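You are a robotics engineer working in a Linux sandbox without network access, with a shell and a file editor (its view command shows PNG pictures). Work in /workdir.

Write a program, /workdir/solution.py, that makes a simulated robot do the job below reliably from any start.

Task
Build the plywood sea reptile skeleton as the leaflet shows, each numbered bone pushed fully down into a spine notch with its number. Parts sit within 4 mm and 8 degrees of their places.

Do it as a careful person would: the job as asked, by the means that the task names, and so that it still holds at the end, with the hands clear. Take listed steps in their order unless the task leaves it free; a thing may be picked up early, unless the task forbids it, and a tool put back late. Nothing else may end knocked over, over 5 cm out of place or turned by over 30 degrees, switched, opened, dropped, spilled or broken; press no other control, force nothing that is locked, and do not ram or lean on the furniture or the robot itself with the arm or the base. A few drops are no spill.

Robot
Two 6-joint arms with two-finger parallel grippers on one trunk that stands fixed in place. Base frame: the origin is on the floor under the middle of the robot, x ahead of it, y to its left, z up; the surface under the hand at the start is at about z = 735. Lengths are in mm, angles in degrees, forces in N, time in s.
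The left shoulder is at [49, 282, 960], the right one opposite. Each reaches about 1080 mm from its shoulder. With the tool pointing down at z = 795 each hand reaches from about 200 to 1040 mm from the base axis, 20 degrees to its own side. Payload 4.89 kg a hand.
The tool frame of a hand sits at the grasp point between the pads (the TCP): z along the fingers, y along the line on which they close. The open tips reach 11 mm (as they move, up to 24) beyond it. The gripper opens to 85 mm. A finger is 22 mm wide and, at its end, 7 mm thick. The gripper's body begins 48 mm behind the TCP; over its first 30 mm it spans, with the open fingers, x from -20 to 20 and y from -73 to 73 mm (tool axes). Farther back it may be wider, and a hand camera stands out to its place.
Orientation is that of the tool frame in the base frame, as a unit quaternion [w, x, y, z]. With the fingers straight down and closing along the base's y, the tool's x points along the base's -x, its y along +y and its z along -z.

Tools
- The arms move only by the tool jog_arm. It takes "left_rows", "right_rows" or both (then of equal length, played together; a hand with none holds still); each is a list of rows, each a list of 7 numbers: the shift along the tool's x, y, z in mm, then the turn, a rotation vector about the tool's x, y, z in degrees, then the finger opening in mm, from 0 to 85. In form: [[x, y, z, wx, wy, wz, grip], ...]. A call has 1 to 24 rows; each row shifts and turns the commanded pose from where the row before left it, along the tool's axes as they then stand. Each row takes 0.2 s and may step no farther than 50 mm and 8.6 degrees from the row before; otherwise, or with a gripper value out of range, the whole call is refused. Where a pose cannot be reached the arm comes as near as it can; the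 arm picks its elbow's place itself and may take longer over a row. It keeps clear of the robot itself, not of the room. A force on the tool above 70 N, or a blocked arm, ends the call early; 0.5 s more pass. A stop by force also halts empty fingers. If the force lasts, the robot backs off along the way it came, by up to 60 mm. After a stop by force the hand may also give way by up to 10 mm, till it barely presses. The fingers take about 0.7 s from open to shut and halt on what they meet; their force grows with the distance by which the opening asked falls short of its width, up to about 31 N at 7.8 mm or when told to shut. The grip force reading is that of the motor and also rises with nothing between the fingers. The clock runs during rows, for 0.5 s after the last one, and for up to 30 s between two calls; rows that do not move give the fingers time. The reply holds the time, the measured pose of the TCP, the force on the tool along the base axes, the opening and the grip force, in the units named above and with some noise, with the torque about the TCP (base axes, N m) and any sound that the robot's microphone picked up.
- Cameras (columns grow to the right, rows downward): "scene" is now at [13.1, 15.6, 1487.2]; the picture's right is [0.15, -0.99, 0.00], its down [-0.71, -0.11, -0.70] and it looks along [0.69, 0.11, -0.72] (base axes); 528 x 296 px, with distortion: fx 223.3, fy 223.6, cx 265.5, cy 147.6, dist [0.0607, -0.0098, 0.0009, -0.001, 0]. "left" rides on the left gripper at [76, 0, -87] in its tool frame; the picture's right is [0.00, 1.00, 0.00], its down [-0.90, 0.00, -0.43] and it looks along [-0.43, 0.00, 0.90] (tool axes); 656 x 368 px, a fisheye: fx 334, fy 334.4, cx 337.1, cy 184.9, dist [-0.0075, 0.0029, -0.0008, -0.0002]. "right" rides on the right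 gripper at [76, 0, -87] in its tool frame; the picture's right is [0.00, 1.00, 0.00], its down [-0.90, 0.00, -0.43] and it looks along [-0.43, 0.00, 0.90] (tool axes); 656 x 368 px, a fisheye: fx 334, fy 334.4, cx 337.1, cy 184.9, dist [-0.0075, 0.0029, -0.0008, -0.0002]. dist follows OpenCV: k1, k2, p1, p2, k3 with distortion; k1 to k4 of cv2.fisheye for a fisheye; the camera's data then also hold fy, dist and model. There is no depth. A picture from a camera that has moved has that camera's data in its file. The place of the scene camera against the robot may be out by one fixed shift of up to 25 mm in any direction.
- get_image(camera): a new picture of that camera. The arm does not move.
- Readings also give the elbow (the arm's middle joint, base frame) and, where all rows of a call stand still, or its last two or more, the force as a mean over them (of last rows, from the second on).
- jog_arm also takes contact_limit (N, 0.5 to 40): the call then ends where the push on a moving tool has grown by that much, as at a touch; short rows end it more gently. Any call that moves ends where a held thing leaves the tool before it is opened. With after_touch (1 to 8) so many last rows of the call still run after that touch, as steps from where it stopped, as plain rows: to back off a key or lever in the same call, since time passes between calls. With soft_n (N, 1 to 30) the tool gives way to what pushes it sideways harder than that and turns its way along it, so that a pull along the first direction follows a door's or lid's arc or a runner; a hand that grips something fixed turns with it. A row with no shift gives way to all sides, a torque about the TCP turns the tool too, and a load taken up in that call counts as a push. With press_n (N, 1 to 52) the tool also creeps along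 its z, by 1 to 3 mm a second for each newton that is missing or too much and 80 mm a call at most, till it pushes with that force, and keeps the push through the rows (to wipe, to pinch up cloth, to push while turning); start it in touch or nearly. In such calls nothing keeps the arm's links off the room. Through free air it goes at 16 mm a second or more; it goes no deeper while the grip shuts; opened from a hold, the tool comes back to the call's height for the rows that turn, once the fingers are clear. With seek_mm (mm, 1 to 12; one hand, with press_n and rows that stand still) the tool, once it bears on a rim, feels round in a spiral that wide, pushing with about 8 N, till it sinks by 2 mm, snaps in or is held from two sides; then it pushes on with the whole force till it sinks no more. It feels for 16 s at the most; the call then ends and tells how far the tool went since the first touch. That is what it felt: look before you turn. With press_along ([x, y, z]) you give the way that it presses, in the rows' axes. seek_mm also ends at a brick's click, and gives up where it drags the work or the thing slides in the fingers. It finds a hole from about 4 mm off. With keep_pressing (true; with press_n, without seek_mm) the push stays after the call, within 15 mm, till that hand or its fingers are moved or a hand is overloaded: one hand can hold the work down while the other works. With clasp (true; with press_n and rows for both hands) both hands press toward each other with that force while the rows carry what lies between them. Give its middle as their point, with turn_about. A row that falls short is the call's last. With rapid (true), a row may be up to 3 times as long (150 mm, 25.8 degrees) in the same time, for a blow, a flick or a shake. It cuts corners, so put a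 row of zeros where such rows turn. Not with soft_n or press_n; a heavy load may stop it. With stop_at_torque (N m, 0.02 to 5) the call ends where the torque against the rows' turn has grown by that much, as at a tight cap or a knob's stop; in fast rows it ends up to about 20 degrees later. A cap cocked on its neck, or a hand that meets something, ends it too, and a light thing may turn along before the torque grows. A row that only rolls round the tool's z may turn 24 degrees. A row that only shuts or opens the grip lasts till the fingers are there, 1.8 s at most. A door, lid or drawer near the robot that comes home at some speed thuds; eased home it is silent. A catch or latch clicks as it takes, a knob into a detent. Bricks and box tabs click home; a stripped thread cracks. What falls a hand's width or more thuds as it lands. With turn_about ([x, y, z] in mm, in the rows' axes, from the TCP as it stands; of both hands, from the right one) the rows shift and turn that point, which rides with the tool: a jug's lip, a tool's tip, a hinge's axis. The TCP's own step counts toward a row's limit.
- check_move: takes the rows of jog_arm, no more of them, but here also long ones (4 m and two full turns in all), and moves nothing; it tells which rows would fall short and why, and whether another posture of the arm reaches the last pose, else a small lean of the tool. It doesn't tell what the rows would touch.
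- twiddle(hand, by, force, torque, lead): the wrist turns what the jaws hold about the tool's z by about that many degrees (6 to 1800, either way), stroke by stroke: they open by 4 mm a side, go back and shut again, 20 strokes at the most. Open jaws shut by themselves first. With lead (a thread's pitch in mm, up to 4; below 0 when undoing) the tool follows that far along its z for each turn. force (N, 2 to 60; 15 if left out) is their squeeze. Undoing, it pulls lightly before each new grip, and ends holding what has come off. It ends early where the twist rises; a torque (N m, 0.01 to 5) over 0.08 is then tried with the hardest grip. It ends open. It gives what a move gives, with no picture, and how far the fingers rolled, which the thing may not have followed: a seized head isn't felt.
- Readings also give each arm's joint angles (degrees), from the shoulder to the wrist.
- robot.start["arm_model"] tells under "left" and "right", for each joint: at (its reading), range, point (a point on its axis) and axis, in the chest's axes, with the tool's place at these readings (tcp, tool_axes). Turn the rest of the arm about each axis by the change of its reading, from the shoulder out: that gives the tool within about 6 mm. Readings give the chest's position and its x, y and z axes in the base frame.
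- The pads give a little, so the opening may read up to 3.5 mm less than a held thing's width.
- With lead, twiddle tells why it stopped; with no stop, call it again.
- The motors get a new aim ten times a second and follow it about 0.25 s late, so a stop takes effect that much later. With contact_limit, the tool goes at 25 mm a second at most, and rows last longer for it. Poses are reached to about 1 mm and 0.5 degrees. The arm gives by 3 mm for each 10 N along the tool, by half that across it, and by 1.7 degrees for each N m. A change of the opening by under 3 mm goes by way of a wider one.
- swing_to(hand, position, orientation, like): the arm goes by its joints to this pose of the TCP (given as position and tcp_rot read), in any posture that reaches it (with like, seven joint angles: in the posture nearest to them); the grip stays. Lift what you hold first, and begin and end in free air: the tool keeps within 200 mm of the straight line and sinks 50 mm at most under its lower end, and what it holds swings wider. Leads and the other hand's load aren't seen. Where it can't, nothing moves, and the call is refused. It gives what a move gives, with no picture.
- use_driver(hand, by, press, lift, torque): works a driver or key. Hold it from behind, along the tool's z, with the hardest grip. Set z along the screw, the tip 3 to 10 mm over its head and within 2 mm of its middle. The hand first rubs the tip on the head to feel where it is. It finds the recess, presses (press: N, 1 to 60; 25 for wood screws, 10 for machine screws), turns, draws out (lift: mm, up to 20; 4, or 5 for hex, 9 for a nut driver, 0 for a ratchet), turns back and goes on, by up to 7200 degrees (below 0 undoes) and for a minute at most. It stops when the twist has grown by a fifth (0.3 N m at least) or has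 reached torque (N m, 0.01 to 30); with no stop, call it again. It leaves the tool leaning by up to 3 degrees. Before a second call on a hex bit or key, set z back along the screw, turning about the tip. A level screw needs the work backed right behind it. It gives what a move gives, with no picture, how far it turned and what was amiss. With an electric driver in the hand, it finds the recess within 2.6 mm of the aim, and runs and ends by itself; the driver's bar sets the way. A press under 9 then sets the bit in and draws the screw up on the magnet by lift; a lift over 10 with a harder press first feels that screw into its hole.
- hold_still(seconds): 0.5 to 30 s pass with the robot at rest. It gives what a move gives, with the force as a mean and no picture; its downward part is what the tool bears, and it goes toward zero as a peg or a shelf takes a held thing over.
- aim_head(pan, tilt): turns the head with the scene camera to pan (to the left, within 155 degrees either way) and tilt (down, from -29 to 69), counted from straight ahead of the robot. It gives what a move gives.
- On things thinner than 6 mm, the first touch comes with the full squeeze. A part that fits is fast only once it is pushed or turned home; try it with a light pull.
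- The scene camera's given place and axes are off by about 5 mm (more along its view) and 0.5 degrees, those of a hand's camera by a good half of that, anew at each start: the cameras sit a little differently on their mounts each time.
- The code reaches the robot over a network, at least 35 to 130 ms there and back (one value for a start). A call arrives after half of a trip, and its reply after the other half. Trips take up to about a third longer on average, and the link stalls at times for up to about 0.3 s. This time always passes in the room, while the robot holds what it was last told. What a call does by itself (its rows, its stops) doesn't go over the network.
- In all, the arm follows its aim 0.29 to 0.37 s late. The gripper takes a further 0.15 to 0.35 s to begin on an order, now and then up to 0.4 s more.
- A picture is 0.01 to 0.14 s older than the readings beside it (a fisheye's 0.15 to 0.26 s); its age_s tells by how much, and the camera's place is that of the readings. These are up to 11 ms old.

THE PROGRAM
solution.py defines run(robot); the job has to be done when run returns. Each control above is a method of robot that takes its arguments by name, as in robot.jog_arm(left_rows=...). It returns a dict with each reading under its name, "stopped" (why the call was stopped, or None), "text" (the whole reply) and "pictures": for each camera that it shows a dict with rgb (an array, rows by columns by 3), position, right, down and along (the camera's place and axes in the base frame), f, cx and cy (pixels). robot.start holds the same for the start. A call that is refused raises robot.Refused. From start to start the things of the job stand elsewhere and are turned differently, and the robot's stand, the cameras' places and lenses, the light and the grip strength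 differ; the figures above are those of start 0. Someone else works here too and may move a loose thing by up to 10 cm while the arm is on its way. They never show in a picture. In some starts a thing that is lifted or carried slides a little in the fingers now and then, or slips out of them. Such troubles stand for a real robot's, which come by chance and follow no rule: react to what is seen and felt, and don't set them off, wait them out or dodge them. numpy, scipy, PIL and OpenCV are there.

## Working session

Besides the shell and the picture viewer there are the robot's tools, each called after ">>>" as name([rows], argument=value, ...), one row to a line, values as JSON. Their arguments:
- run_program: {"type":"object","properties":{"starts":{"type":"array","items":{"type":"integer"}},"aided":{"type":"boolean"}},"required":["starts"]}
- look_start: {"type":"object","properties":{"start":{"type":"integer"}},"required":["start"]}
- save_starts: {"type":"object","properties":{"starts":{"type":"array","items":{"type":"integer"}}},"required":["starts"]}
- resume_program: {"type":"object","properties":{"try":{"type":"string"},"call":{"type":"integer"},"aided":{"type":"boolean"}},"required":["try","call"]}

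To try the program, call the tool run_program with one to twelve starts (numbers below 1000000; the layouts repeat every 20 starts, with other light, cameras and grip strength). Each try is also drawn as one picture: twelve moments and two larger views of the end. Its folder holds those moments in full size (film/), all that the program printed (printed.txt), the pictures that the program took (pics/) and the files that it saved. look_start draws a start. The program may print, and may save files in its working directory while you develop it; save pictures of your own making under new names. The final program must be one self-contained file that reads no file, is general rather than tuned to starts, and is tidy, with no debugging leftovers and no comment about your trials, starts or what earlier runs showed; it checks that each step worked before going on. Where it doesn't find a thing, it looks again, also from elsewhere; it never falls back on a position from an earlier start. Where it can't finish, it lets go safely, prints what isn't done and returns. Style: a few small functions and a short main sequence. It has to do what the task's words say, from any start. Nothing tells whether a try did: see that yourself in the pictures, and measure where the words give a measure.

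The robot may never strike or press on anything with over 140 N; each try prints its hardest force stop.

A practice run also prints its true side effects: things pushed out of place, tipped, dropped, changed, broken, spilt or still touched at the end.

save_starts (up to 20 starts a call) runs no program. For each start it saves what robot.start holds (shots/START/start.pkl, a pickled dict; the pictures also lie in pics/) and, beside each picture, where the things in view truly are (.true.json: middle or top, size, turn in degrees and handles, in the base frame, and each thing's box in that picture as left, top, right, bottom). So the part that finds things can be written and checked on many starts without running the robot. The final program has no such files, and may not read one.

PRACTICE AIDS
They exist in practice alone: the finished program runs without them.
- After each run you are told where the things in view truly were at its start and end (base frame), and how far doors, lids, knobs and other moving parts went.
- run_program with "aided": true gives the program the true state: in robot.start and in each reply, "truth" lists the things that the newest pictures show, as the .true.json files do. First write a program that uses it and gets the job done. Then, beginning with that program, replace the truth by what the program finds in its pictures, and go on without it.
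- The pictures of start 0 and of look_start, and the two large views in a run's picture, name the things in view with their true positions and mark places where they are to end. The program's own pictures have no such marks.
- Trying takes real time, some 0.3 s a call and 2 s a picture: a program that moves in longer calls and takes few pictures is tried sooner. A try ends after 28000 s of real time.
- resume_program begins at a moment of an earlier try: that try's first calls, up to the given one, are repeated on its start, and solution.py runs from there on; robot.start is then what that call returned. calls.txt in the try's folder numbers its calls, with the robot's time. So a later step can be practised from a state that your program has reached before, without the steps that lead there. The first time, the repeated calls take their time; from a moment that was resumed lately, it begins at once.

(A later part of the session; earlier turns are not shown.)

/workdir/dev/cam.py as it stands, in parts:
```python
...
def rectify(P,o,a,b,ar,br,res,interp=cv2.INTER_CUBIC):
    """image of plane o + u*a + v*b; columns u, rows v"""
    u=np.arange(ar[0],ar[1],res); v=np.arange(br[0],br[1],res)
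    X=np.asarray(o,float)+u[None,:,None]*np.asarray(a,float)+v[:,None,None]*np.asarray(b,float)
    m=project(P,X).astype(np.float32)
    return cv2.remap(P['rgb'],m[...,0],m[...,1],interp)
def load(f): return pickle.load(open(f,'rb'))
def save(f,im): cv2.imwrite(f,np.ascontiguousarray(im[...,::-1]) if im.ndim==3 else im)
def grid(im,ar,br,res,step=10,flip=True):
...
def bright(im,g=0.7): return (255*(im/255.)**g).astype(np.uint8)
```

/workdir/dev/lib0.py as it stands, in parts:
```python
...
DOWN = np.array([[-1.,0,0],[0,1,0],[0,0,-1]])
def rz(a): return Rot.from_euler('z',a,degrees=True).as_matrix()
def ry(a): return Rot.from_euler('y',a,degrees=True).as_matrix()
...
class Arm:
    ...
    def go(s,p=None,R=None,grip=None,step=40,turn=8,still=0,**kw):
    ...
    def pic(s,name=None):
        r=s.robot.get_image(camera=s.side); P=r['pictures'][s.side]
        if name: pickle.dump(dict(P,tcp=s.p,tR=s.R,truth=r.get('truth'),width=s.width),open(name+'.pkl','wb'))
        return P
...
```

>>> run_program(starts=[0,5,22,27,31,34,38], aided=true)

```text
start 0: the program ran to its end; ended at 296 s after 206 calls; force stops 0; side effects: none; picture: runs/007_start0/film.png
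truly, at the start (base frame, mm): dark plinth middle [687.0, 156.0, 756.0], turned -97.0 degrees; forked stand middle [854.0, 381.0, 795.0], turned -90.0 degrees; forked stand middle [854.0, 466.0, 795.0], turned -90.0 degrees; long spine middle [853.0, 87.0, 788.0], turned -90.0 degrees; neck bone middle [602.0, -218.0, 765.0], turned -90.0 degrees; neck bone middle [604.0, 467.0, 765.0], turned -90.0 degrees; neck bone middle [664.0, 372.0, 765.0], turned -90.0 degrees; flipper pair middle [789.0, 422.0, 778.0], turned -90.0 degrees; flipper pair middle [724.0, 422.0, 778.0], turned -90.0 degrees; smallest rib middle [662.0, -308.0, 775.0], turned -90.0 degrees; smallest rib middle [664.0, 467.0, 775.0], turned -90.0 degrees; small rib middle [727.0, -208.0, 779.0], turned -90.0 degrees; small rib middle [792.0, -303.0, 779.0], turned -90.0 degrees; large rib middle [727.0, -303.0, 784.0], turned -90.0 degrees; large rib middle [852.0, -199.0, 784.0], turned -90.0 degrees; largest rib middle [792.0, -194.0, 788.0], turned -90.0 degrees
truly, at the end (base frame, mm): dark plinth middle [687.0, 156.0, 756.0], turned -97.0 degrees; forked stand middle [372.0, 55.0, 737.0], turned -87.0 degrees; forked stand middle [408.0, 85.0, 740.0], turned -90.0 degrees; long spine middle [853.0, 87.0, 788.0], turned -90.0 degrees; neck bone middle [403.0, -57.0, 737.0], turned -95.0 degrees; neck bone middle [576.0, 480.0, 749.0], turned -111.0 degrees; neck bone middle [515.0, 61.0, 737.0], turned -91.0 degrees; flipper pair middle [573.0, 83.0, 778.0], turned -90.0 degrees; flipper pair middle [605.0, 102.0, 778.0], turned -90.0 degrees; smallest rib middle [436.0, -85.0, 740.0], turned -94.0 degrees; smallest rib middle [631.0, -5.0, 764.0], turned 78.0 degrees; small rib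 middle [470.0, -115.0, 741.0], turned -70.0 degrees; small rib middle [504.0, -63.0, 740.0], turned -85.0 degrees; large rib middle [523.0, -81.0, 743.0], turned -91.0 degrees; large rib middle [601.0, -101.0, 784.0], turned -90.0 degrees; largest rib middle [637.0, -60.0, 788.0], turned -90.0 degrees

start 5: the program ran to its end; ended at 301 s after 208 calls; force stops 0; side effects: none; picture: runs/007_start5/film.png
truly, at the start (base frame, mm): dark plinth middle [460.0, 38.0, 753.0], turned -61.0 degrees; forked stand middle [807.0, 250.0, 795.0], turned -90.0 degrees; forked stand middle [807.0, 335.0, 795.0], turned -90.0 degrees; long spine middle [807.0, -44.0, 788.0], turned -90.0 degrees; neck bone middle [558.0, -350.0, 765.0], turned -90.0 degrees; neck bone middle [557.0, 335.0, 765.0], turned -90.0 degrees; neck bone middle [617.0, 240.0, 765.0], turned -90.0 degrees; flipper pair middle [742.0, 290.0, 778.0], turned -90.0 degrees; flipper pair middle [677.0, 290.0, 778.0], turned -90.0 degrees; smallest rib middle [618.0, -440.0, 775.0], turned -90.0 degrees; smallest rib middle [617.0, 335.0, 775.0], turned -90.0 degrees; small rib middle [683.0, -340.0, 779.0], turned -90.0 degrees; small rib middle [748.0, -435.0, 779.0], turned -90.0 degrees; large rib middle [683.0, -435.0, 784.0], turned -90.0 degrees; large rib middle [808.0, -330.0, 784.0], turned -90.0 degrees; largest rib middle [748.0, -325.0, 788.0], turned -90.0 degrees
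truly, at the end (base frame, mm): dark plinth middle [459.0, 38.0, 753.0], turned -61.0 degrees; forked stand middle [401.0, -14.0, 746.0], turned 3.0 degrees; forked stand middle [414.0, 120.0, 757.0], turned -103.0 degrees; long spine middle [807.0, -44.0, 788.0], turned -90.0 degrees; neck bone middle [431.0, -61.0, 756.0], turned -90.0 degrees; neck bone middle [560.0, 160.0, 746.0], turned 64.0 degrees; neck bone middle [536.0, 60.0, 765.0], turned -90.0 degrees; flipper pair middle [570.0, 79.0, 780.0], turned -90.0 degrees; flipper pair middle [606.0, 100.0, 778.0], turned -90.0 degrees; smallest rib middle [463.0, -153.0, 755.0], turned 88.0 degrees; smallest rib middle [640.0, 61.0, 775.0], turned -90.0 degrees; small rib middle [476.0, -68.0, 761.0], turned -163.0 degrees; small rib middle [608.0, -186.0, 779.0], turned -90.0 degrees; large rib middle [540.0, -90.0, 746.0], turned -93.0 degrees; large rib middle [606.0, -102.0, 784.0], turned -90.0 degrees; largest rib middle [641.0, -62.0, 788.0], turned -90.0 degrees

start 22: the program ran to its end; ended at 282 s after 194 calls; force stops 0; side effects: none; picture: runs/007_start22/film.png
truly, at the start (base frame, mm): dark plinth middle [517.0, -41.0, 756.0], turned -152.0 degrees; forked stand middle [737.0, 345.0, 795.0], turned -90.0 degrees; forked stand middle [737.0, 430.0, 795.0], turned -90.0 degrees; long spine middle [737.0, 51.0, 788.0], turned -90.0 degrees; neck bone middle [486.0, -255.0, 765.0], turned -90.0 degrees; neck bone middle [487.0, 430.0, 765.0], turned -90.0 degrees; neck bone middle [547.0, 335.0, 765.0], turned -90.0 degrees; flipper pair middle [672.0, 385.0, 778.0], turned -90.0 degrees; flipper pair middle [607.0, 385.0, 778.0], turned -90.0 degrees; smallest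 rib middle [546.0, -345.0, 775.0], turned -90.0 degrees; smallest rib middle [547.0, 430.0, 775.0], turned -90.0 degrees; small rib middle [611.0, -245.0, 779.0], turned -90.0 degrees; small rib middle [676.0, -340.0, 779.0], turned -90.0 degrees; large rib middle [611.0, -340.0, 784.0], turned -90.0 degrees; large rib middle [736.0, -235.0, 784.0], turned -90.0 degrees; largest rib middle [676.0, -230.0, 788.0], turned -90.0 degrees
truly, at the end (base frame, mm): dark plinth middle [517.0, -41.0, 756.0], turned -152.0 degrees; forked stand middle [509.0, 183.0, 746.0], turned -83.0 degrees; forked stand middle [521.0, 80.0, 746.0], turned -90.0 degrees; long spine middle [737.0, 51.0, 788.0], turned -90.0 degrees; neck bone middle [468.0, -192.0, 765.0], turned -90.0 degrees; neck bone middle [503.0, 188.0, 761.0], turned 96.0 degrees; neck bone middle [534.0, 77.0, 769.0], turned -88.0 degrees; flipper pair middle [608.0, 80.0, 752.0], turned -87.0 degrees; flipper pair middle [607.0, 384.0, 778.0], turned -90.0 degrees; smallest rib middle [429.0, -84.0, 759.0], turned -68.0 degrees; smallest rib middle [676.0, 59.0, 746.0], turned -96.0 degrees; small rib middle [500.0, -185.0, 769.0], turned 90.0 degrees; small rib middle [500.0, -53.0, 766.0], turned -101.0 degrees; large rib middle [568.0, -237.0, 773.0], turned 89.0 degrees; large rib middle [573.0, -98.0, 755.0], turned -101.0 degrees; largest rib middle [690.0, -61.0, 746.0], turned -90.0 degrees

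start 27: the program ran to its end; ended at 300 s after 213 calls; force stops 0; side effects: none; picture: runs/007_start27/film.png
truly, at the start (base frame, mm): dark plinth middle [438.0, -74.0, 753.0], turned 71.0 degrees; forked stand middle [781.0, 226.0, 795.0], turned -89.0 degrees; forked stand middle [780.0, 311.0, 795.0], turned -89.0 degrees; long spine middle [785.0, -68.0, 788.0], turned -89.0 degrees; neck bone middle [539.0, -377.0, 765.0], turned -89.0 degrees; neck bone middle [530.0, 308.0, 765.0], turned -89.0 degrees; neck bone middle [591.0, 214.0, 765.0], turned -89.0 degrees; flipper pair middle [716.0, 266.0, 778.0], turned -89.0 degrees; flipper pair middle [651.0, 265.0, 778.0], turned -89.0 degrees; smallest rib middle [601.0, -466.0, 775.0], turned -89.0 degrees; smallest rib middle [590.0, 309.0, 775.0], turned -89.0 degrees; small rib middle [664.0, -365.0, 779.0], turned -89.0 degrees; small rib middle [731.0, -459.0, 779.0], turned -89.0 degrees; large rib middle [666.0, -460.0, 784.0], turned -89.0 degrees; large rib middle [789.0, -353.0, 784.0], turned -89.0 degrees; largest rib middle [729.0, -349.0, 788.0], turned -89.0 degrees
truly, at the end (base frame, mm): dark plinth middle [438.0, -74.0, 753.0], turned 71.0 degrees; forked stand middle [371.0, 57.0, 737.0], turned -85.0 degrees; forked stand middle [402.0, 73.0, 741.0], turned -82.0 degrees; long spine middle [785.0, -68.0, 788.0], turned -89.0 degrees; neck bone middle [434.0, -80.0, 755.0], turned -162.0 degrees; neck bone middle [467.0, 91.0, 742.0], turned -73.0 degrees; neck bone middle [533.0, 57.0, 765.0], turned -89.0 degrees; flipper pair middle [568.0, 80.0, 778.0], turned -89.0 degrees; flipper pair middle [605.0, 100.0, 778.0], turned -89.0 degrees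; smallest rib middle [431.0, -87.0, 759.0], turned -92.0 degrees; smallest rib middle [674.0, 65.0, 746.0], turned -90.0 degrees; small rib middle [542.0, -100.0, 746.0], turned -89.0 degrees; small rib middle [536.0, -64.0, 782.0], turned -89.0 degrees; large rib middle [570.0, -80.0, 784.0], turned -89.0 degrees; large rib middle [607.0, -102.0, 784.0], turned -89.0 degrees; largest rib middle [643.0, -60.0, 788.0], turned -89.0 degrees

start 31: the program ran to its end; ended at 298 s after 213 calls; force stops 0; side effects: none; picture: runs/007_start31/film.png
truly, at the start (base frame, mm): dark plinth middle [535.0, 116.0, 756.0], turned -141.0 degrees; forked stand middle [741.0, 319.0, 795.0], turned -90.0 degrees; forked stand middle [741.0, 404.0, 795.0], turned -90.0 degrees; long spine middle [741.0, 25.0, 788.0], turned -90.0 degrees; neck bone middle [491.0, -280.0, 765.0], turned -90.0 degrees; neck bone middle [491.0, 405.0, 765.0], turned -90.0 degrees; neck bone middle [551.0, 310.0, 765.0], turned -90.0 degrees; flipper pair middle [676.0, 359.0, 778.0], turned -90.0 degrees; flipper pair middle [611.0, 360.0, 778.0], turned -90.0 degrees; smallest rib middle [551.0, -370.0, 775.0], turned -90.0 degrees; smallest rib middle [551.0, 405.0, 775.0], turned -90.0 degrees; small rib middle [616.0, -270.0, 779.0], turned -90.0 degrees; small rib middle [681.0, -366.0, 779.0], turned -90.0 degrees; large rib middle [616.0, -365.0, 784.0], turned -90.0 degrees; large rib middle [741.0, -261.0, 784.0], turned -90.0 degrees; largest rib middle [681.0, -256.0, 788.0], turned -90.0 degrees
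truly, at the end (base frame, mm): dark plinth middle [535.0, 116.0, 756.0], turned -141.0 degrees; forked stand middle [385.0, -26.0, 737.0], turned -11.0 degrees; forked stand middle [463.0, 170.0, 753.0], turned 17.0 degrees; long spine middle [741.0, 25.0, 788.0], turned -90.0 degrees; neck bone middle [430.0, -59.0, 756.0], turned -90.0 degrees; neck bone middle [505.0, 94.0, 784.0], turned -100.0 degrees; neck bone middle [535.0, 62.0, 778.0], turned -86.0 degrees; flipper pair middle [571.0, 82.0, 791.0], turned -90.0 degrees; flipper pair middle [606.0, 98.0, 785.0], turned -90.0 degrees; smallest rib middle [464.0, -80.0, 775.0], turned -90.0 degrees; smallest rib middle [641.0, 62.0, 775.0], turned -87.0 degrees; small rib middle [499.0, -99.0, 779.0], turned -90.0 degrees; small rib middle [535.0, -60.0, 779.0], turned -90.0 degrees; large rib middle [569.0, -82.0, 784.0], turned -90.0 degrees; large rib middle [602.0, -100.0, 784.0], turned -90.0 degrees; largest rib middle [638.0, -59.0, 788.0], turned -90.0 degrees

start 34: the program ran to its end; ended at 278 s after 213 calls; force stops 0; side effects: none; picture: runs/007_start34/film.png
truly, at the start (base frame, mm): dark plinth middle [604.0, 236.0, 756.0], turned -156.0 degrees; forked stand middle [749.0, 402.0, 795.0], turned -89.0 degrees; forked stand middle [748.0, 487.0, 795.0], turned -89.0 degrees; long spine middle [752.0, 108.0, 788.0], turned -89.0 degrees; neck bone middle [506.0, -201.0, 765.0], turned -89.0 degrees; neck bone middle [498.0, 484.0, 765.0], turned -89.0 degrees; neck bone middle [559.0, 390.0, 765.0], turned -89.0 degrees; flipper pair middle [683.0, 441.0, 778.0], turned -89.0 degrees; flipper pair middle [618.0, 440.0, 778.0], turned -89.0 degrees; smallest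 rib middle [567.0, -290.0, 775.0], turned -89.0 degrees; smallest rib middle [558.0, 485.0, 775.0], turned -89.0 degrees; small rib middle [631.0, -190.0, 779.0], turned -89.0 degrees; small rib middle [697.0, -284.0, 779.0], turned -89.0 degrees; large rib middle [632.0, -285.0, 784.0], turned -89.0 degrees; large rib middle [756.0, -178.0, 784.0], turned -89.0 degrees; largest rib middle [696.0, -174.0, 788.0], turned -89.0 degrees
truly, at the end (base frame, mm): dark plinth middle [604.0, 236.0, 756.0], turned -157.0 degrees; forked stand middle [429.0, 61.0, 786.0], turned -89.0 degrees; forked stand middle [462.0, 81.0, 786.0], turned -89.0 degrees; long spine middle [752.0, 108.0, 788.0], turned -89.0 degrees; neck bone middle [404.0, -50.0, 737.0], turned -104.0 degrees; neck bone middle [497.0, 99.0, 765.0], turned -89.0 degrees; neck bone middle [527.0, 11.0, 746.0], turned 115.0 degrees; flipper pair middle [569.0, 78.0, 785.0], turned -89.0 degrees; flipper pair middle [603.0, 98.0, 785.0], turned -89.0 degrees; smallest rib middle [421.0, -83.0, 740.0], turned -79.0 degrees; smallest rib middle [638.0, 57.0, 775.0], turned -89.0 degrees; small rib middle [470.0, -110.0, 746.0], turned -71.0 degrees; small rib middle [500.0, -58.0, 749.0], turned -89.0 degrees; large rib middle [529.0, -81.0, 751.0], turned -88.0 degrees; large rib middle [604.0, -99.0, 784.0], turned -89.0 degrees; largest rib middle [640.0, -58.0, 788.0], turned -89.0 degrees

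start 38: the program ran to its end; ended at 292 s after 213 calls; force stops 0; side effects: none; picture: runs/007_start38/film.png
truly, at the start (base frame, mm): dark plinth middle [678.0, 35.0, 756.0], turned 75.0 degrees; forked stand middle [786.0, 299.0, 795.0], turned -90.0 degrees; forked stand middle [787.0, 384.0, 795.0], turned -90.0 degrees; long spine middle [786.0, 5.0, 788.0], turned -90.0 degrees; neck bone middle [536.0, -301.0, 765.0], turned -90.0 degrees; neck bone middle [537.0, 384.0, 765.0], turned -90.0 degrees; neck bone middle [596.0, 289.0, 765.0], turned -90.0 degrees; flipper pair middle [721.0, 339.0, 778.0], turned -90.0 degrees; flipper pair middle [656.0, 339.0, 778.0], turned -90.0 degrees; smallest rib middle [596.0, -391.0, 775.0], turned -90.0 degrees; smallest rib middle [597.0, 384.0, 775.0], turned -90.0 degrees; small rib middle [661.0, -291.0, 779.0], turned -90.0 degrees; small rib middle [726.0, -386.0, 779.0], turned -90.0 degrees; large rib middle [661.0, -386.0, 784.0], turned -90.0 degrees; large rib middle [786.0, -281.0, 784.0], turned -90.0 degrees; largest rib middle [726.0, -276.0, 788.0], turned -90.0 degrees
truly, at the end (base frame, mm): dark plinth middle [677.0, 35.0, 756.0], turned 75.0 degrees; forked stand middle [428.0, 148.0, 752.0], turned 90.0 degrees; forked stand middle [408.0, 41.0, 737.0], turned -54.0 degrees; long spine middle [785.0, 6.0, 788.0], turned -90.0 degrees; neck bone middle [407.0, -60.0, 737.0], turned -90.0 degrees; neck bone middle [476.0, 106.0, 737.0], turned -96.0 degrees; neck bone middle [507.0, 55.0, 746.0], turned -84.0 degrees; flipper pair middle [547.0, 79.0, 749.0], turned -91.0 degrees; flipper pair middle [607.0, 103.0, 778.0], turned -90.0 degrees; smallest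 rib middle [442.0, -70.0, 740.0], turned -104.0 degrees; smallest rib middle [640.0, 60.0, 788.0], turned -90.0 degrees; small rib middle [451.0, -130.0, 740.0], turned -106.0 degrees; small rib middle [506.0, -60.0, 746.0], turned -70.0 degrees; large rib middle [547.0, -75.0, 750.0], turned -75.0 degrees; large rib middle [602.0, -102.0, 784.0], turned -90.0 degrees; largest rib middle [641.0, -60.0, 800.0], turned -90.0 degrees
```

```bash
cd /workdir; for d in runs/007*; do echo $d $(wc -l < $d/log.txt); grep '\[' $d/log.txt | sed 's/stopped in row/row/; s/(left hand)//; s/(right hand)//; s/; the comm[a-z ]*//' | cut -c1-330; done
```

```text
runs/007_start0 14
2 left neck bone edge T52 1.1s | 2.3s | 3.6s [ 29.  11. 168.] t110 w0.0 
runs/007_start22 14
0 left forked stand face T6 1.2s | 2.3s | 3.3s | 5.3s | 7.3s [ 28. -25. 146.] t90 w0.0 
5 left flipper pair edge T110 1.2s [-0.  0. 41.] t0 w2.1  | 2.3s [-0. -0. 48.] t0 w0.1 row 2 : the held thing left the tool
6 left smallest rib face T121 1.1s | 2.3s | 3.7s | 5.6s | 7.6s | 9.6s [ 0. -0.  6.] t0 w4.0  | 10.8s [-0. -0.  6.] t0 w4.0  | 11.7s [-0. -0.  6.] t0 w4.0  | 12.7s [-0. -0.  6.] t0 w4.0  | 13.7s [ 0. -1.  6.] t0 w4.0 
0 right neck bone face T147 1.2s | 2.4s | 3.9s | 5.3s [  1.  -1. 157.] t0 w0.0 
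runs/007_start27 14
runs/007_start31 14
runs/007_start34 14
runs/007_start38 14
runs/007_start5 14
3 right small rib face T225 1.1s | 2.3s | 3.5s | 5.4s | 7.4s [ -2.   1. 128.] t0 w0.1 
```

```bash
cd /workdir
cat >> dev/lib0.py <<'EOF'
def campose(c,pitch,yaw=0):
    R=rz(yaw)@ry(-pitch)@DOWN
    return np.array(c)-R@np.array([76,0,-87.]),R
def exact(A,p,R=None,**k):
    A.go(p,R,**k); R=A.cR if R is None else R
    A.go(A.cp+p-A.p,R@A.R.T@A.cR,still=1); A.cp,A.cR=np.array(p,float),R
EOF
cat > dev/e5.py <<'EOF'
def run(robot):
    L=Arm(robot,'left'); Rr=Arm(robot,'right')
    T=robot.start['truth']; log=open('log.txt','w')
    Rr.go([520,-380,1000])
    k=0
    for yaw,pitch,d in [(0,0,260),(0,-20,170),(0,20,200),(-50,0,200),(-100,0,200),(-100,-25,170),(50,0,200),(90,10,230)]:
        R=rz(yaw)@ry(-pitch)@DOWN; al=R@np.array([-.43,0,.9]); al=R@np.array([-.25,0,.97])
        p,R=campose(np.array([618,-9,760])-d*al,pitch,yaw); L.go(p,R,still=2); L.pic(f'pl{k}'); k+=1
    for i,(c,pi,ya) in enumerate([([600,100,900],25,0),([600,-30,900],25,0),([600,-160,900],25,0),([640,-30,960],-10,0),([640,120,930],15,-50),([640,-130,930],15,50),([600,-30,1100],-15,0)]):
        L.go(*campose(c,pi,ya),still=2); L.pic(f'sp{i}')
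    L.go([560,130,930],DOWN)
    for g in (85,40,22,14,4,0):
        L.go([560,130,775],grip=g); L.go([560,130,745],step=3,contact_limit=4); L.go(still=3); print('touch',g,L.width,L.p,L.F,file=log); L.go([560,130,780])
    L.go([560,130,930],rz(-90)@DOWN)
    Rr.go(*campose([560,-90,950],50,90),still=2)
    for g in (0,14,30,85): L.go(grip=g,still=2); pickle.dump((L.p,L.R,L.width),open(f'g{g}_tool.pkl','wb')); Rr.pic(f'g{g}')
    L.go([560,130,930],DOWN,grip=14,still=2); pickle.dump((L.p,L.R,L.width),open(f'gs_tool.pkl','wb')); Rr.pic('gs')
    Rr.go([520,-380,1000],DOWN)
    def show(A,B,c,top,name,k,depth=0):
        sg=1 if A.side=='left' else -1
        A.go([c[0],c[1],900],DOWN,grip=34); exact(A,np.array([c[0],c[1],top+11.-depth]),step=25); A.go(grip=0); A.go([c[0],c[1],950]); 
        A.go([600,-30+sg*40,930],rz(-90*sg)@DOWN,still=2); A.pic(name+'_own')
        for j,dx in enumerate((0,45)):
            B.go(*campose([600+dx,-30-sg*130,905],45,90*sg),still=2); P=B.pic(f'{name}{j}')
        pickle.dump((A.p,A.R,A.width),open(name+'_tool.pkl','wb'))
        B.go(B.cp+[0,-sg*100,30]); A.go([330+k*25,sg*200,900],DOWN); A.go([330+k*25,sg*200,top+15]); A.go(grip=40); A.go(A.cp+[0,0,120])
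    def get(n,f): 
        t=f([t for t in T if t['name']==n],key=lambda t:t['centre'][1]); return t['centre'],t['foot_top_z'][1]
    show(L,Rr,*get('forked stand',max),'stand',0)
    show(L,Rr,*get('flipper pair',max),'flipper',1)
    show(L,Rr,*get('smallest rib',max),'rib3',2)
    show(L,Rr,*get('neck bone',max),'neck',3)
    show(L,Rr,[494,259],784,'tail',4)
    L.go([520,300,1000],DOWN,grip=85); Rr.go([520,-380,1000],DOWN)
    show(Rr,L,*get('largest rib',max),'rib6',0)
    show(Rr,L,*get('large rib',max),'rib5',1)
    show(Rr,L,*get('small rib',max),'rib4',2)
    L.go([520,300,1000],DOWN,grip=85)
    for i,(c,pi,ya) in enumerate([([560,-210,900],-20,0),([470,-210,850],20,0),([570,-300,850],20,90)]):
        Rr.go(Rr.cp+[0,0,60],grip=85); Rr.go(*campose(c,pi,ya),still=2); P=Rr.pic(f'sk{i}')
        print([t for t in Rr.robot.get_image(camera='right')['truth'] if t['name'] in ('reptile skull','tail bone','skeleton leaflet')],file=log)
EOF
cat dev/lib0.py dev/e5.py > solution.py
```

```text
(no output)
```

>>> run_program(starts=[3], aided=true)

```text
start 3: the program ran to its end; ended at 310 s after 212 calls; force stops 0; side effects: none; picture: runs/008_start3/film.png
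truly, at the start (base frame, mm): dark plinth middle [618.0, -9.0, 756.0], turned -127.0 degrees; forked stand middle [744.0, 261.0, 795.0], turned -90.0 degrees; forked stand middle [743.0, 346.0, 795.0], turned -90.0 degrees; long spine middle [746.0, -33.0, 788.0], turned -90.0 degrees; neck bone middle [498.0, -341.0, 765.0], turned -90.0 degrees; neck bone middle [493.0, 344.0, 765.0], turned -90.0 degrees; neck bone middle [554.0, 249.0, 765.0], turned -90.0 degrees; flipper pair middle [678.0, 300.0, 778.0], turned -90.0 degrees; flipper pair middle [613.0, 300.0, 778.0], turned -90.0 degrees; smallest rib middle [559.0, -431.0, 775.0], turned -90.0 degrees; smallest rib middle [553.0, 344.0, 775.0], turned -90.0 degrees; small rib middle [623.0, -330.0, 779.0], turned -90.0 degrees; small rib middle [689.0, -425.0, 779.0], turned -90.0 degrees; large rib middle [624.0, -425.0, 784.0], turned -90.0 degrees; large rib middle [748.0, -319.0, 784.0], turned -90.0 degrees; largest rib middle [688.0, -315.0, 788.0], turned -90.0 degrees
truly, at the end (base frame, mm): dark plinth middle [618.0, -9.0, 756.0], turned -127.0 degrees; forked stand middle [744.0, 261.0, 795.0], turned -90.0 degrees; forked stand middle [329.0, 197.0, 786.0], turned -90.0 degrees; long spine middle [746.0, -33.0, 788.0], turned -90.0 degrees; neck bone middle [498.0, -341.0, 765.0], turned -90.0 degrees; neck bone middle [427.0, 203.0, 737.0], turned -89.0 degrees; neck bone middle [554.0, 249.0, 765.0], turned -90.0 degrees; flipper pair middle [355.0, 203.0, 769.0], turned -90.0 degrees; flipper pair middle [613.0, 300.0, 778.0], turned -90.0 degrees; smallest rib middle [559.0, -431.0, 775.0], turned -90.0 degrees; smallest rib middle [381.0, 210.0, 766.0], turned -88.0 degrees; small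 rib middle [380.0, -203.0, 770.0], turned -90.0 degrees; small rib middle [689.0, -425.0, 779.0], turned -90.0 degrees; large rib middle [624.0, -425.0, 784.0], turned -90.0 degrees; large rib middle [357.0, -197.0, 775.0], turned -90.0 degrees; largest rib middle [331.0, -209.0, 779.0], turned -90.0 degrees
```

```bash
cd /workdir; cat runs/008*/log.txt | cut -c1-700;  python3 -c "
import sys; sys.path.insert(0,'dev')
from cam import *
D='runs/008_start3/'
def sheet(names,out):
    ims=[load(D+n+'.pkl')['rgb'][::-1,::-1] for n in names]
    if len(ims)%2: ims.append(ims[0]*0)
    save(out,np.vstack([np.hstack(ims[i*2:i*2+2]) for i in range(len(ims)//2)]))
sheet(['g14','gs','flipper_own','tail_own','rib60','rib6_own','sk0','sk2'],'v/a.png')
"
```

```text
touch 85 85.2 [560.5 129.2 754.7] [ 0.4  0.8 -0.6]
touch 40 40.6 [559.2 130.4 766.4] [-0.2  0.6  0.5]
touch 22 22.5 [560.1 129.9 768. ] [ 0.3 -0.7  0.6]
touch 14 14.4 [561.4 130.7 768.2] [0.5 1.4 0.1]
touch 4 4.1 [560.2 129.6 768. ] [-0.2  0.5 -0.9]
touch 0 0.0 [559.9 130.  767.8] [-0.7 -0.2  1.3]
[]
[]
[]
```

View /workdir/v/a.png

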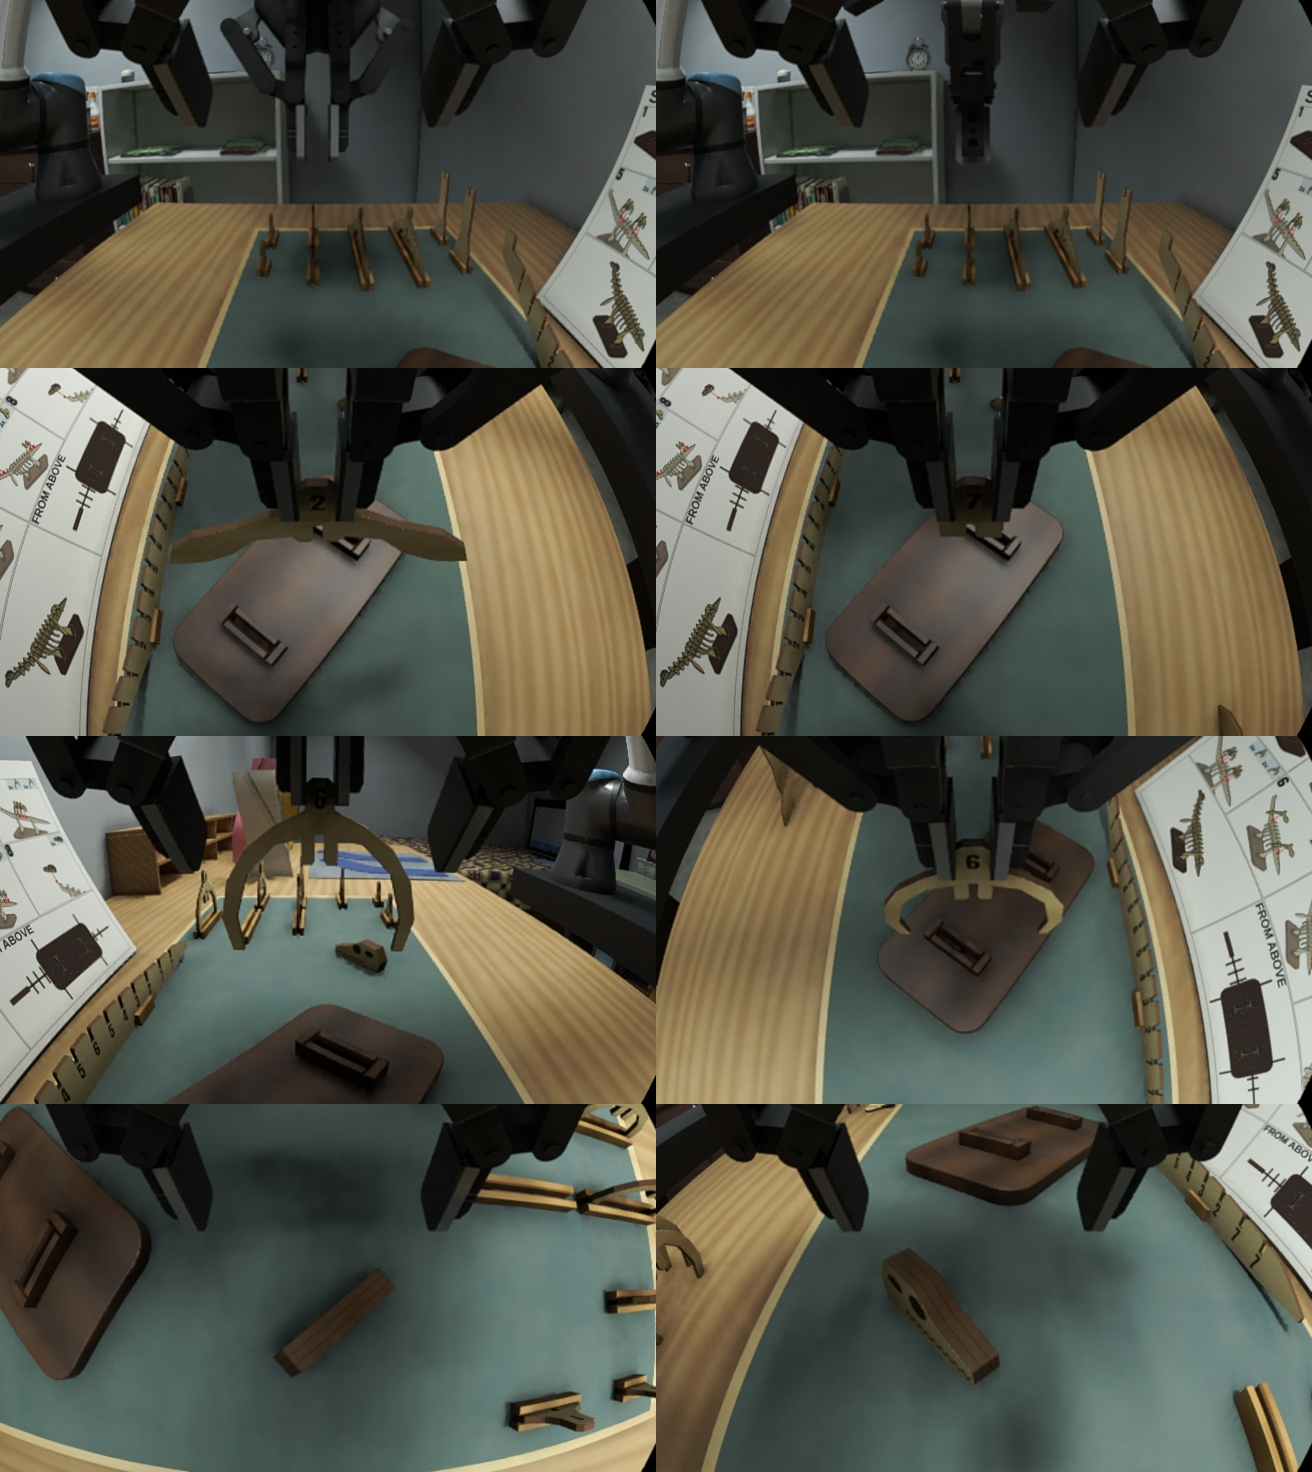

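```bash
cd /workdir; python3 -c "
import sys; sys.path.insert(0,'dev')
from cam import *
D='runs/008_start3/'
H=dict(stand=103,flipper=68,rib3=62,neck=43,tail=40,rib6=89,rib5=80,rib4=71)
def R(n,w,h,res=0.125):
    p,Rt,_=load(D+n+'_tool.pkl'); P=load(D+n+'0.pkl')
    o=p+Rt@np.array([-2,0,10+H[n]]); ar=(-w,w); br=(-5,h)
    return grid(bright(rectify(P,o,Rt[:,1],-Rt[:,2],ar,br,res),0.5),ar,br,res)
a=np.hstack([R('flipper',90,70),R('tail',20,70)])
b=np.hstack([R('rib6',55,90),R('stand',25,90),R('neck',30,90)])
save('v/a.png',np.vstack([a,b]))
"
```

```text
(no output)
```

View /workdir/v/a.png

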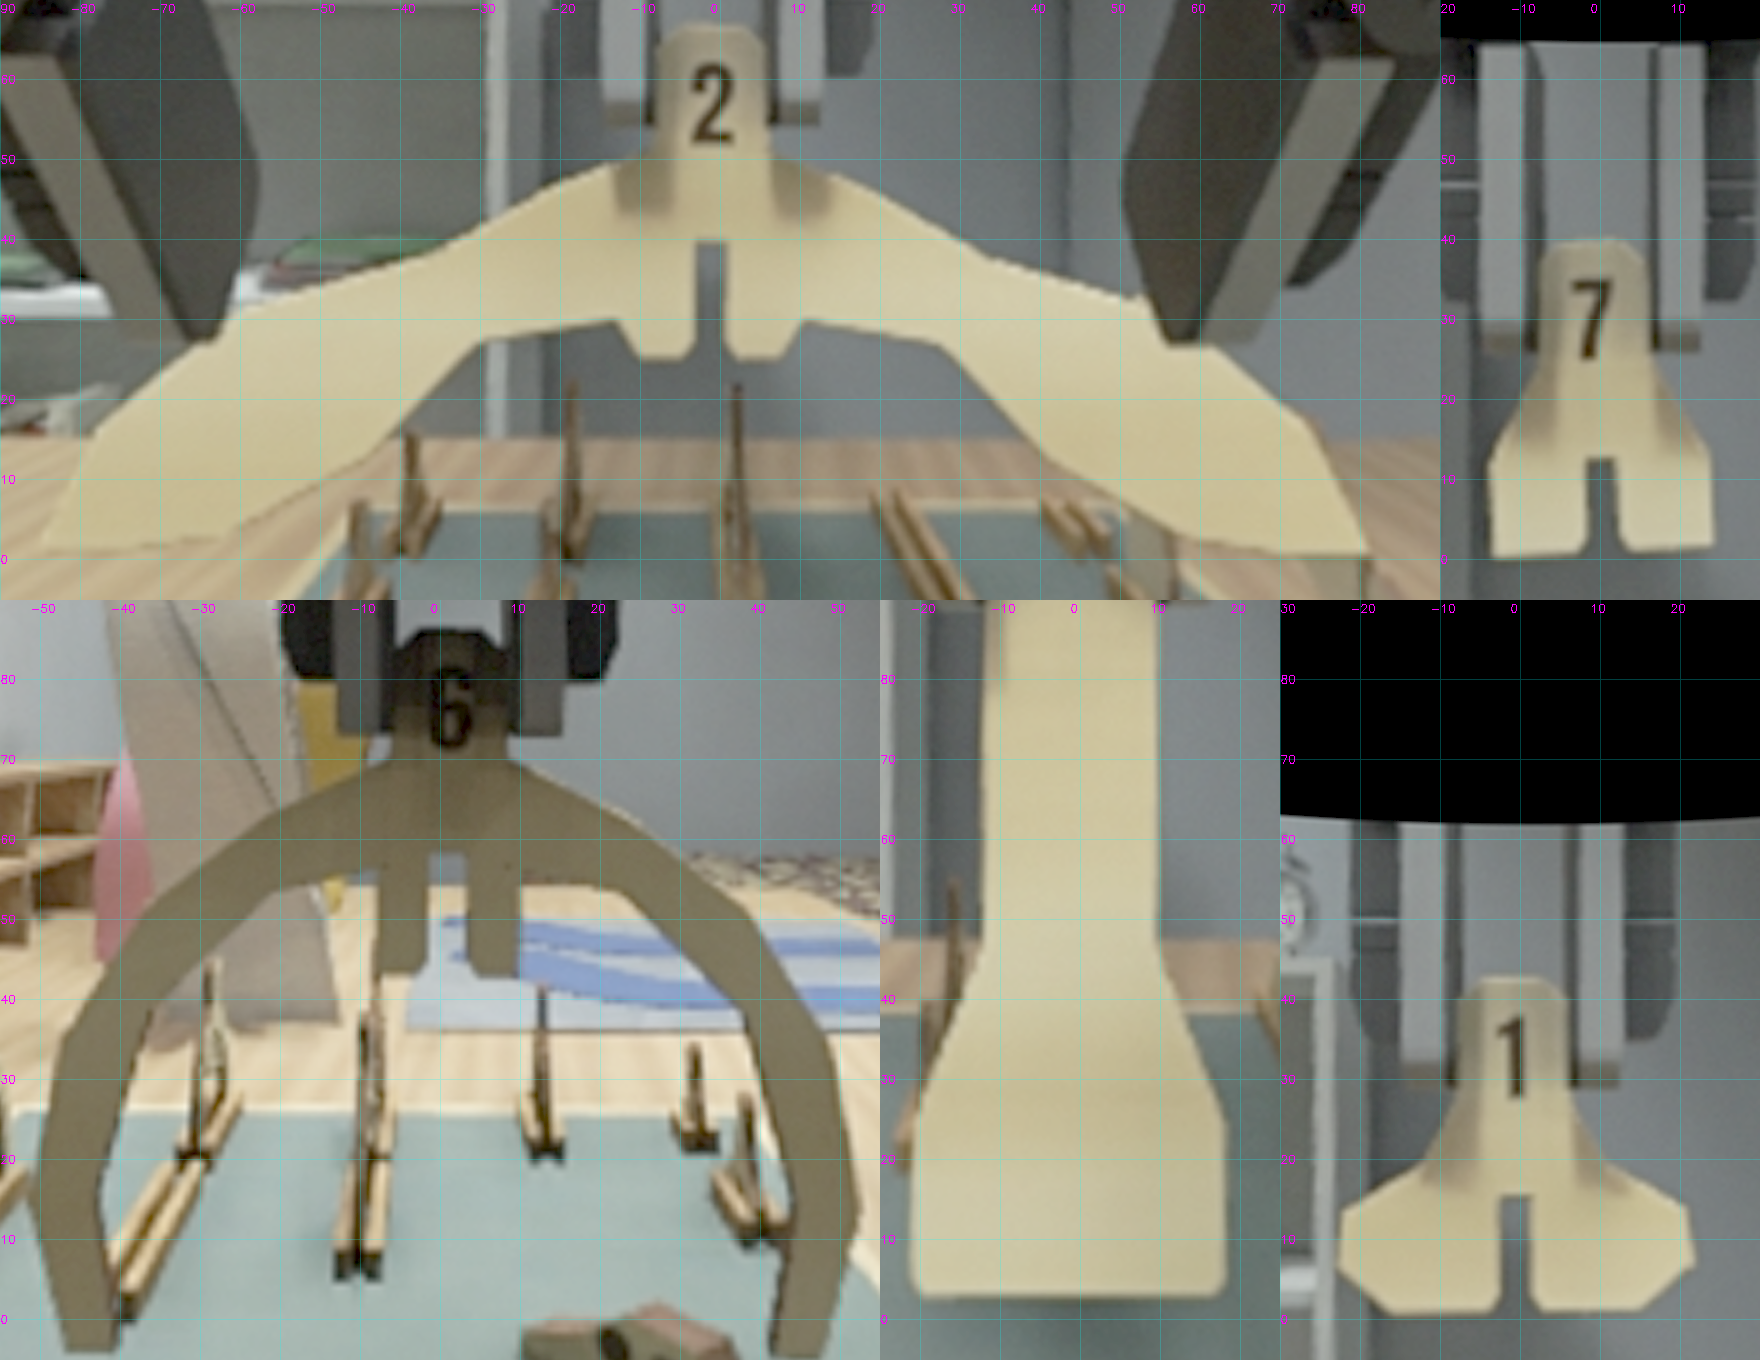

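```bash
cd /workdir; python3 -c "
import sys; sys.path.insert(0,'dev')
from cam import *
D='runs/008_start3/'
H=dict(stand=103,flipper=68,rib3=62,neck=43,tail=40,rib6=89,rib5=80,rib4=71)
def R(n,w,h,res=0.15):
    p,Rt,_=load(D+n+'_tool.pkl'); P=load(D+n+'0.pkl')
    o=p+Rt@np.array([-2,0,10+H[n]]); ar=(-w,w); br=(-5,h)
    return grid(bright(rectify(P,o,Rt[:,1],-Rt[:,2],ar,br,res),0.5),ar,br,res)
a=np.hstack([R('rib5',51,85),R('rib4',45,85),R('rib3',36,85)])
def G(n,ax):
    p,Rt,_=load(D+n+'_tool.pkl'); P=load(D+n+'.pkl'); ar=(-70,70); br=(-30,90)
    return grid(bright(rectify(P,p,Rt[:,ax],-Rt[:,2],ar,br,0.32),0.4),ar,br,0.32)
b=np.hstack([G('g0',1),G('g30',1),G('g85',1),G('gs',0)])
a_=np.radians(-127); u=np.array([np.cos(a_),np.sin(a_),0]); n=np.array([-u[1],u[0],0])
def PL(nm,z,ar,br,res): return grid(bright(rectify(load(D+nm+'.pkl'),[618,-9,z],u,n,ar,br,res),0.55),ar,br,res)
c=np.hstack([PL('pl1',756,(-120,120),(-65,65),0.25),PL('pl1',769,(-75,-35),(-32.5,32.5),0.125),PL('pl5',769,(35,75),(-32.5,32.5),0.125)])
W=max(x.shape[1] for x in (a,b,c))
save('v/a.png',np.vstack([np.pad(x,((0,0),(0,W-x.shape[1]),(0,0))) for x in (a,b,c)]))
"
```

```text
(no output)
```

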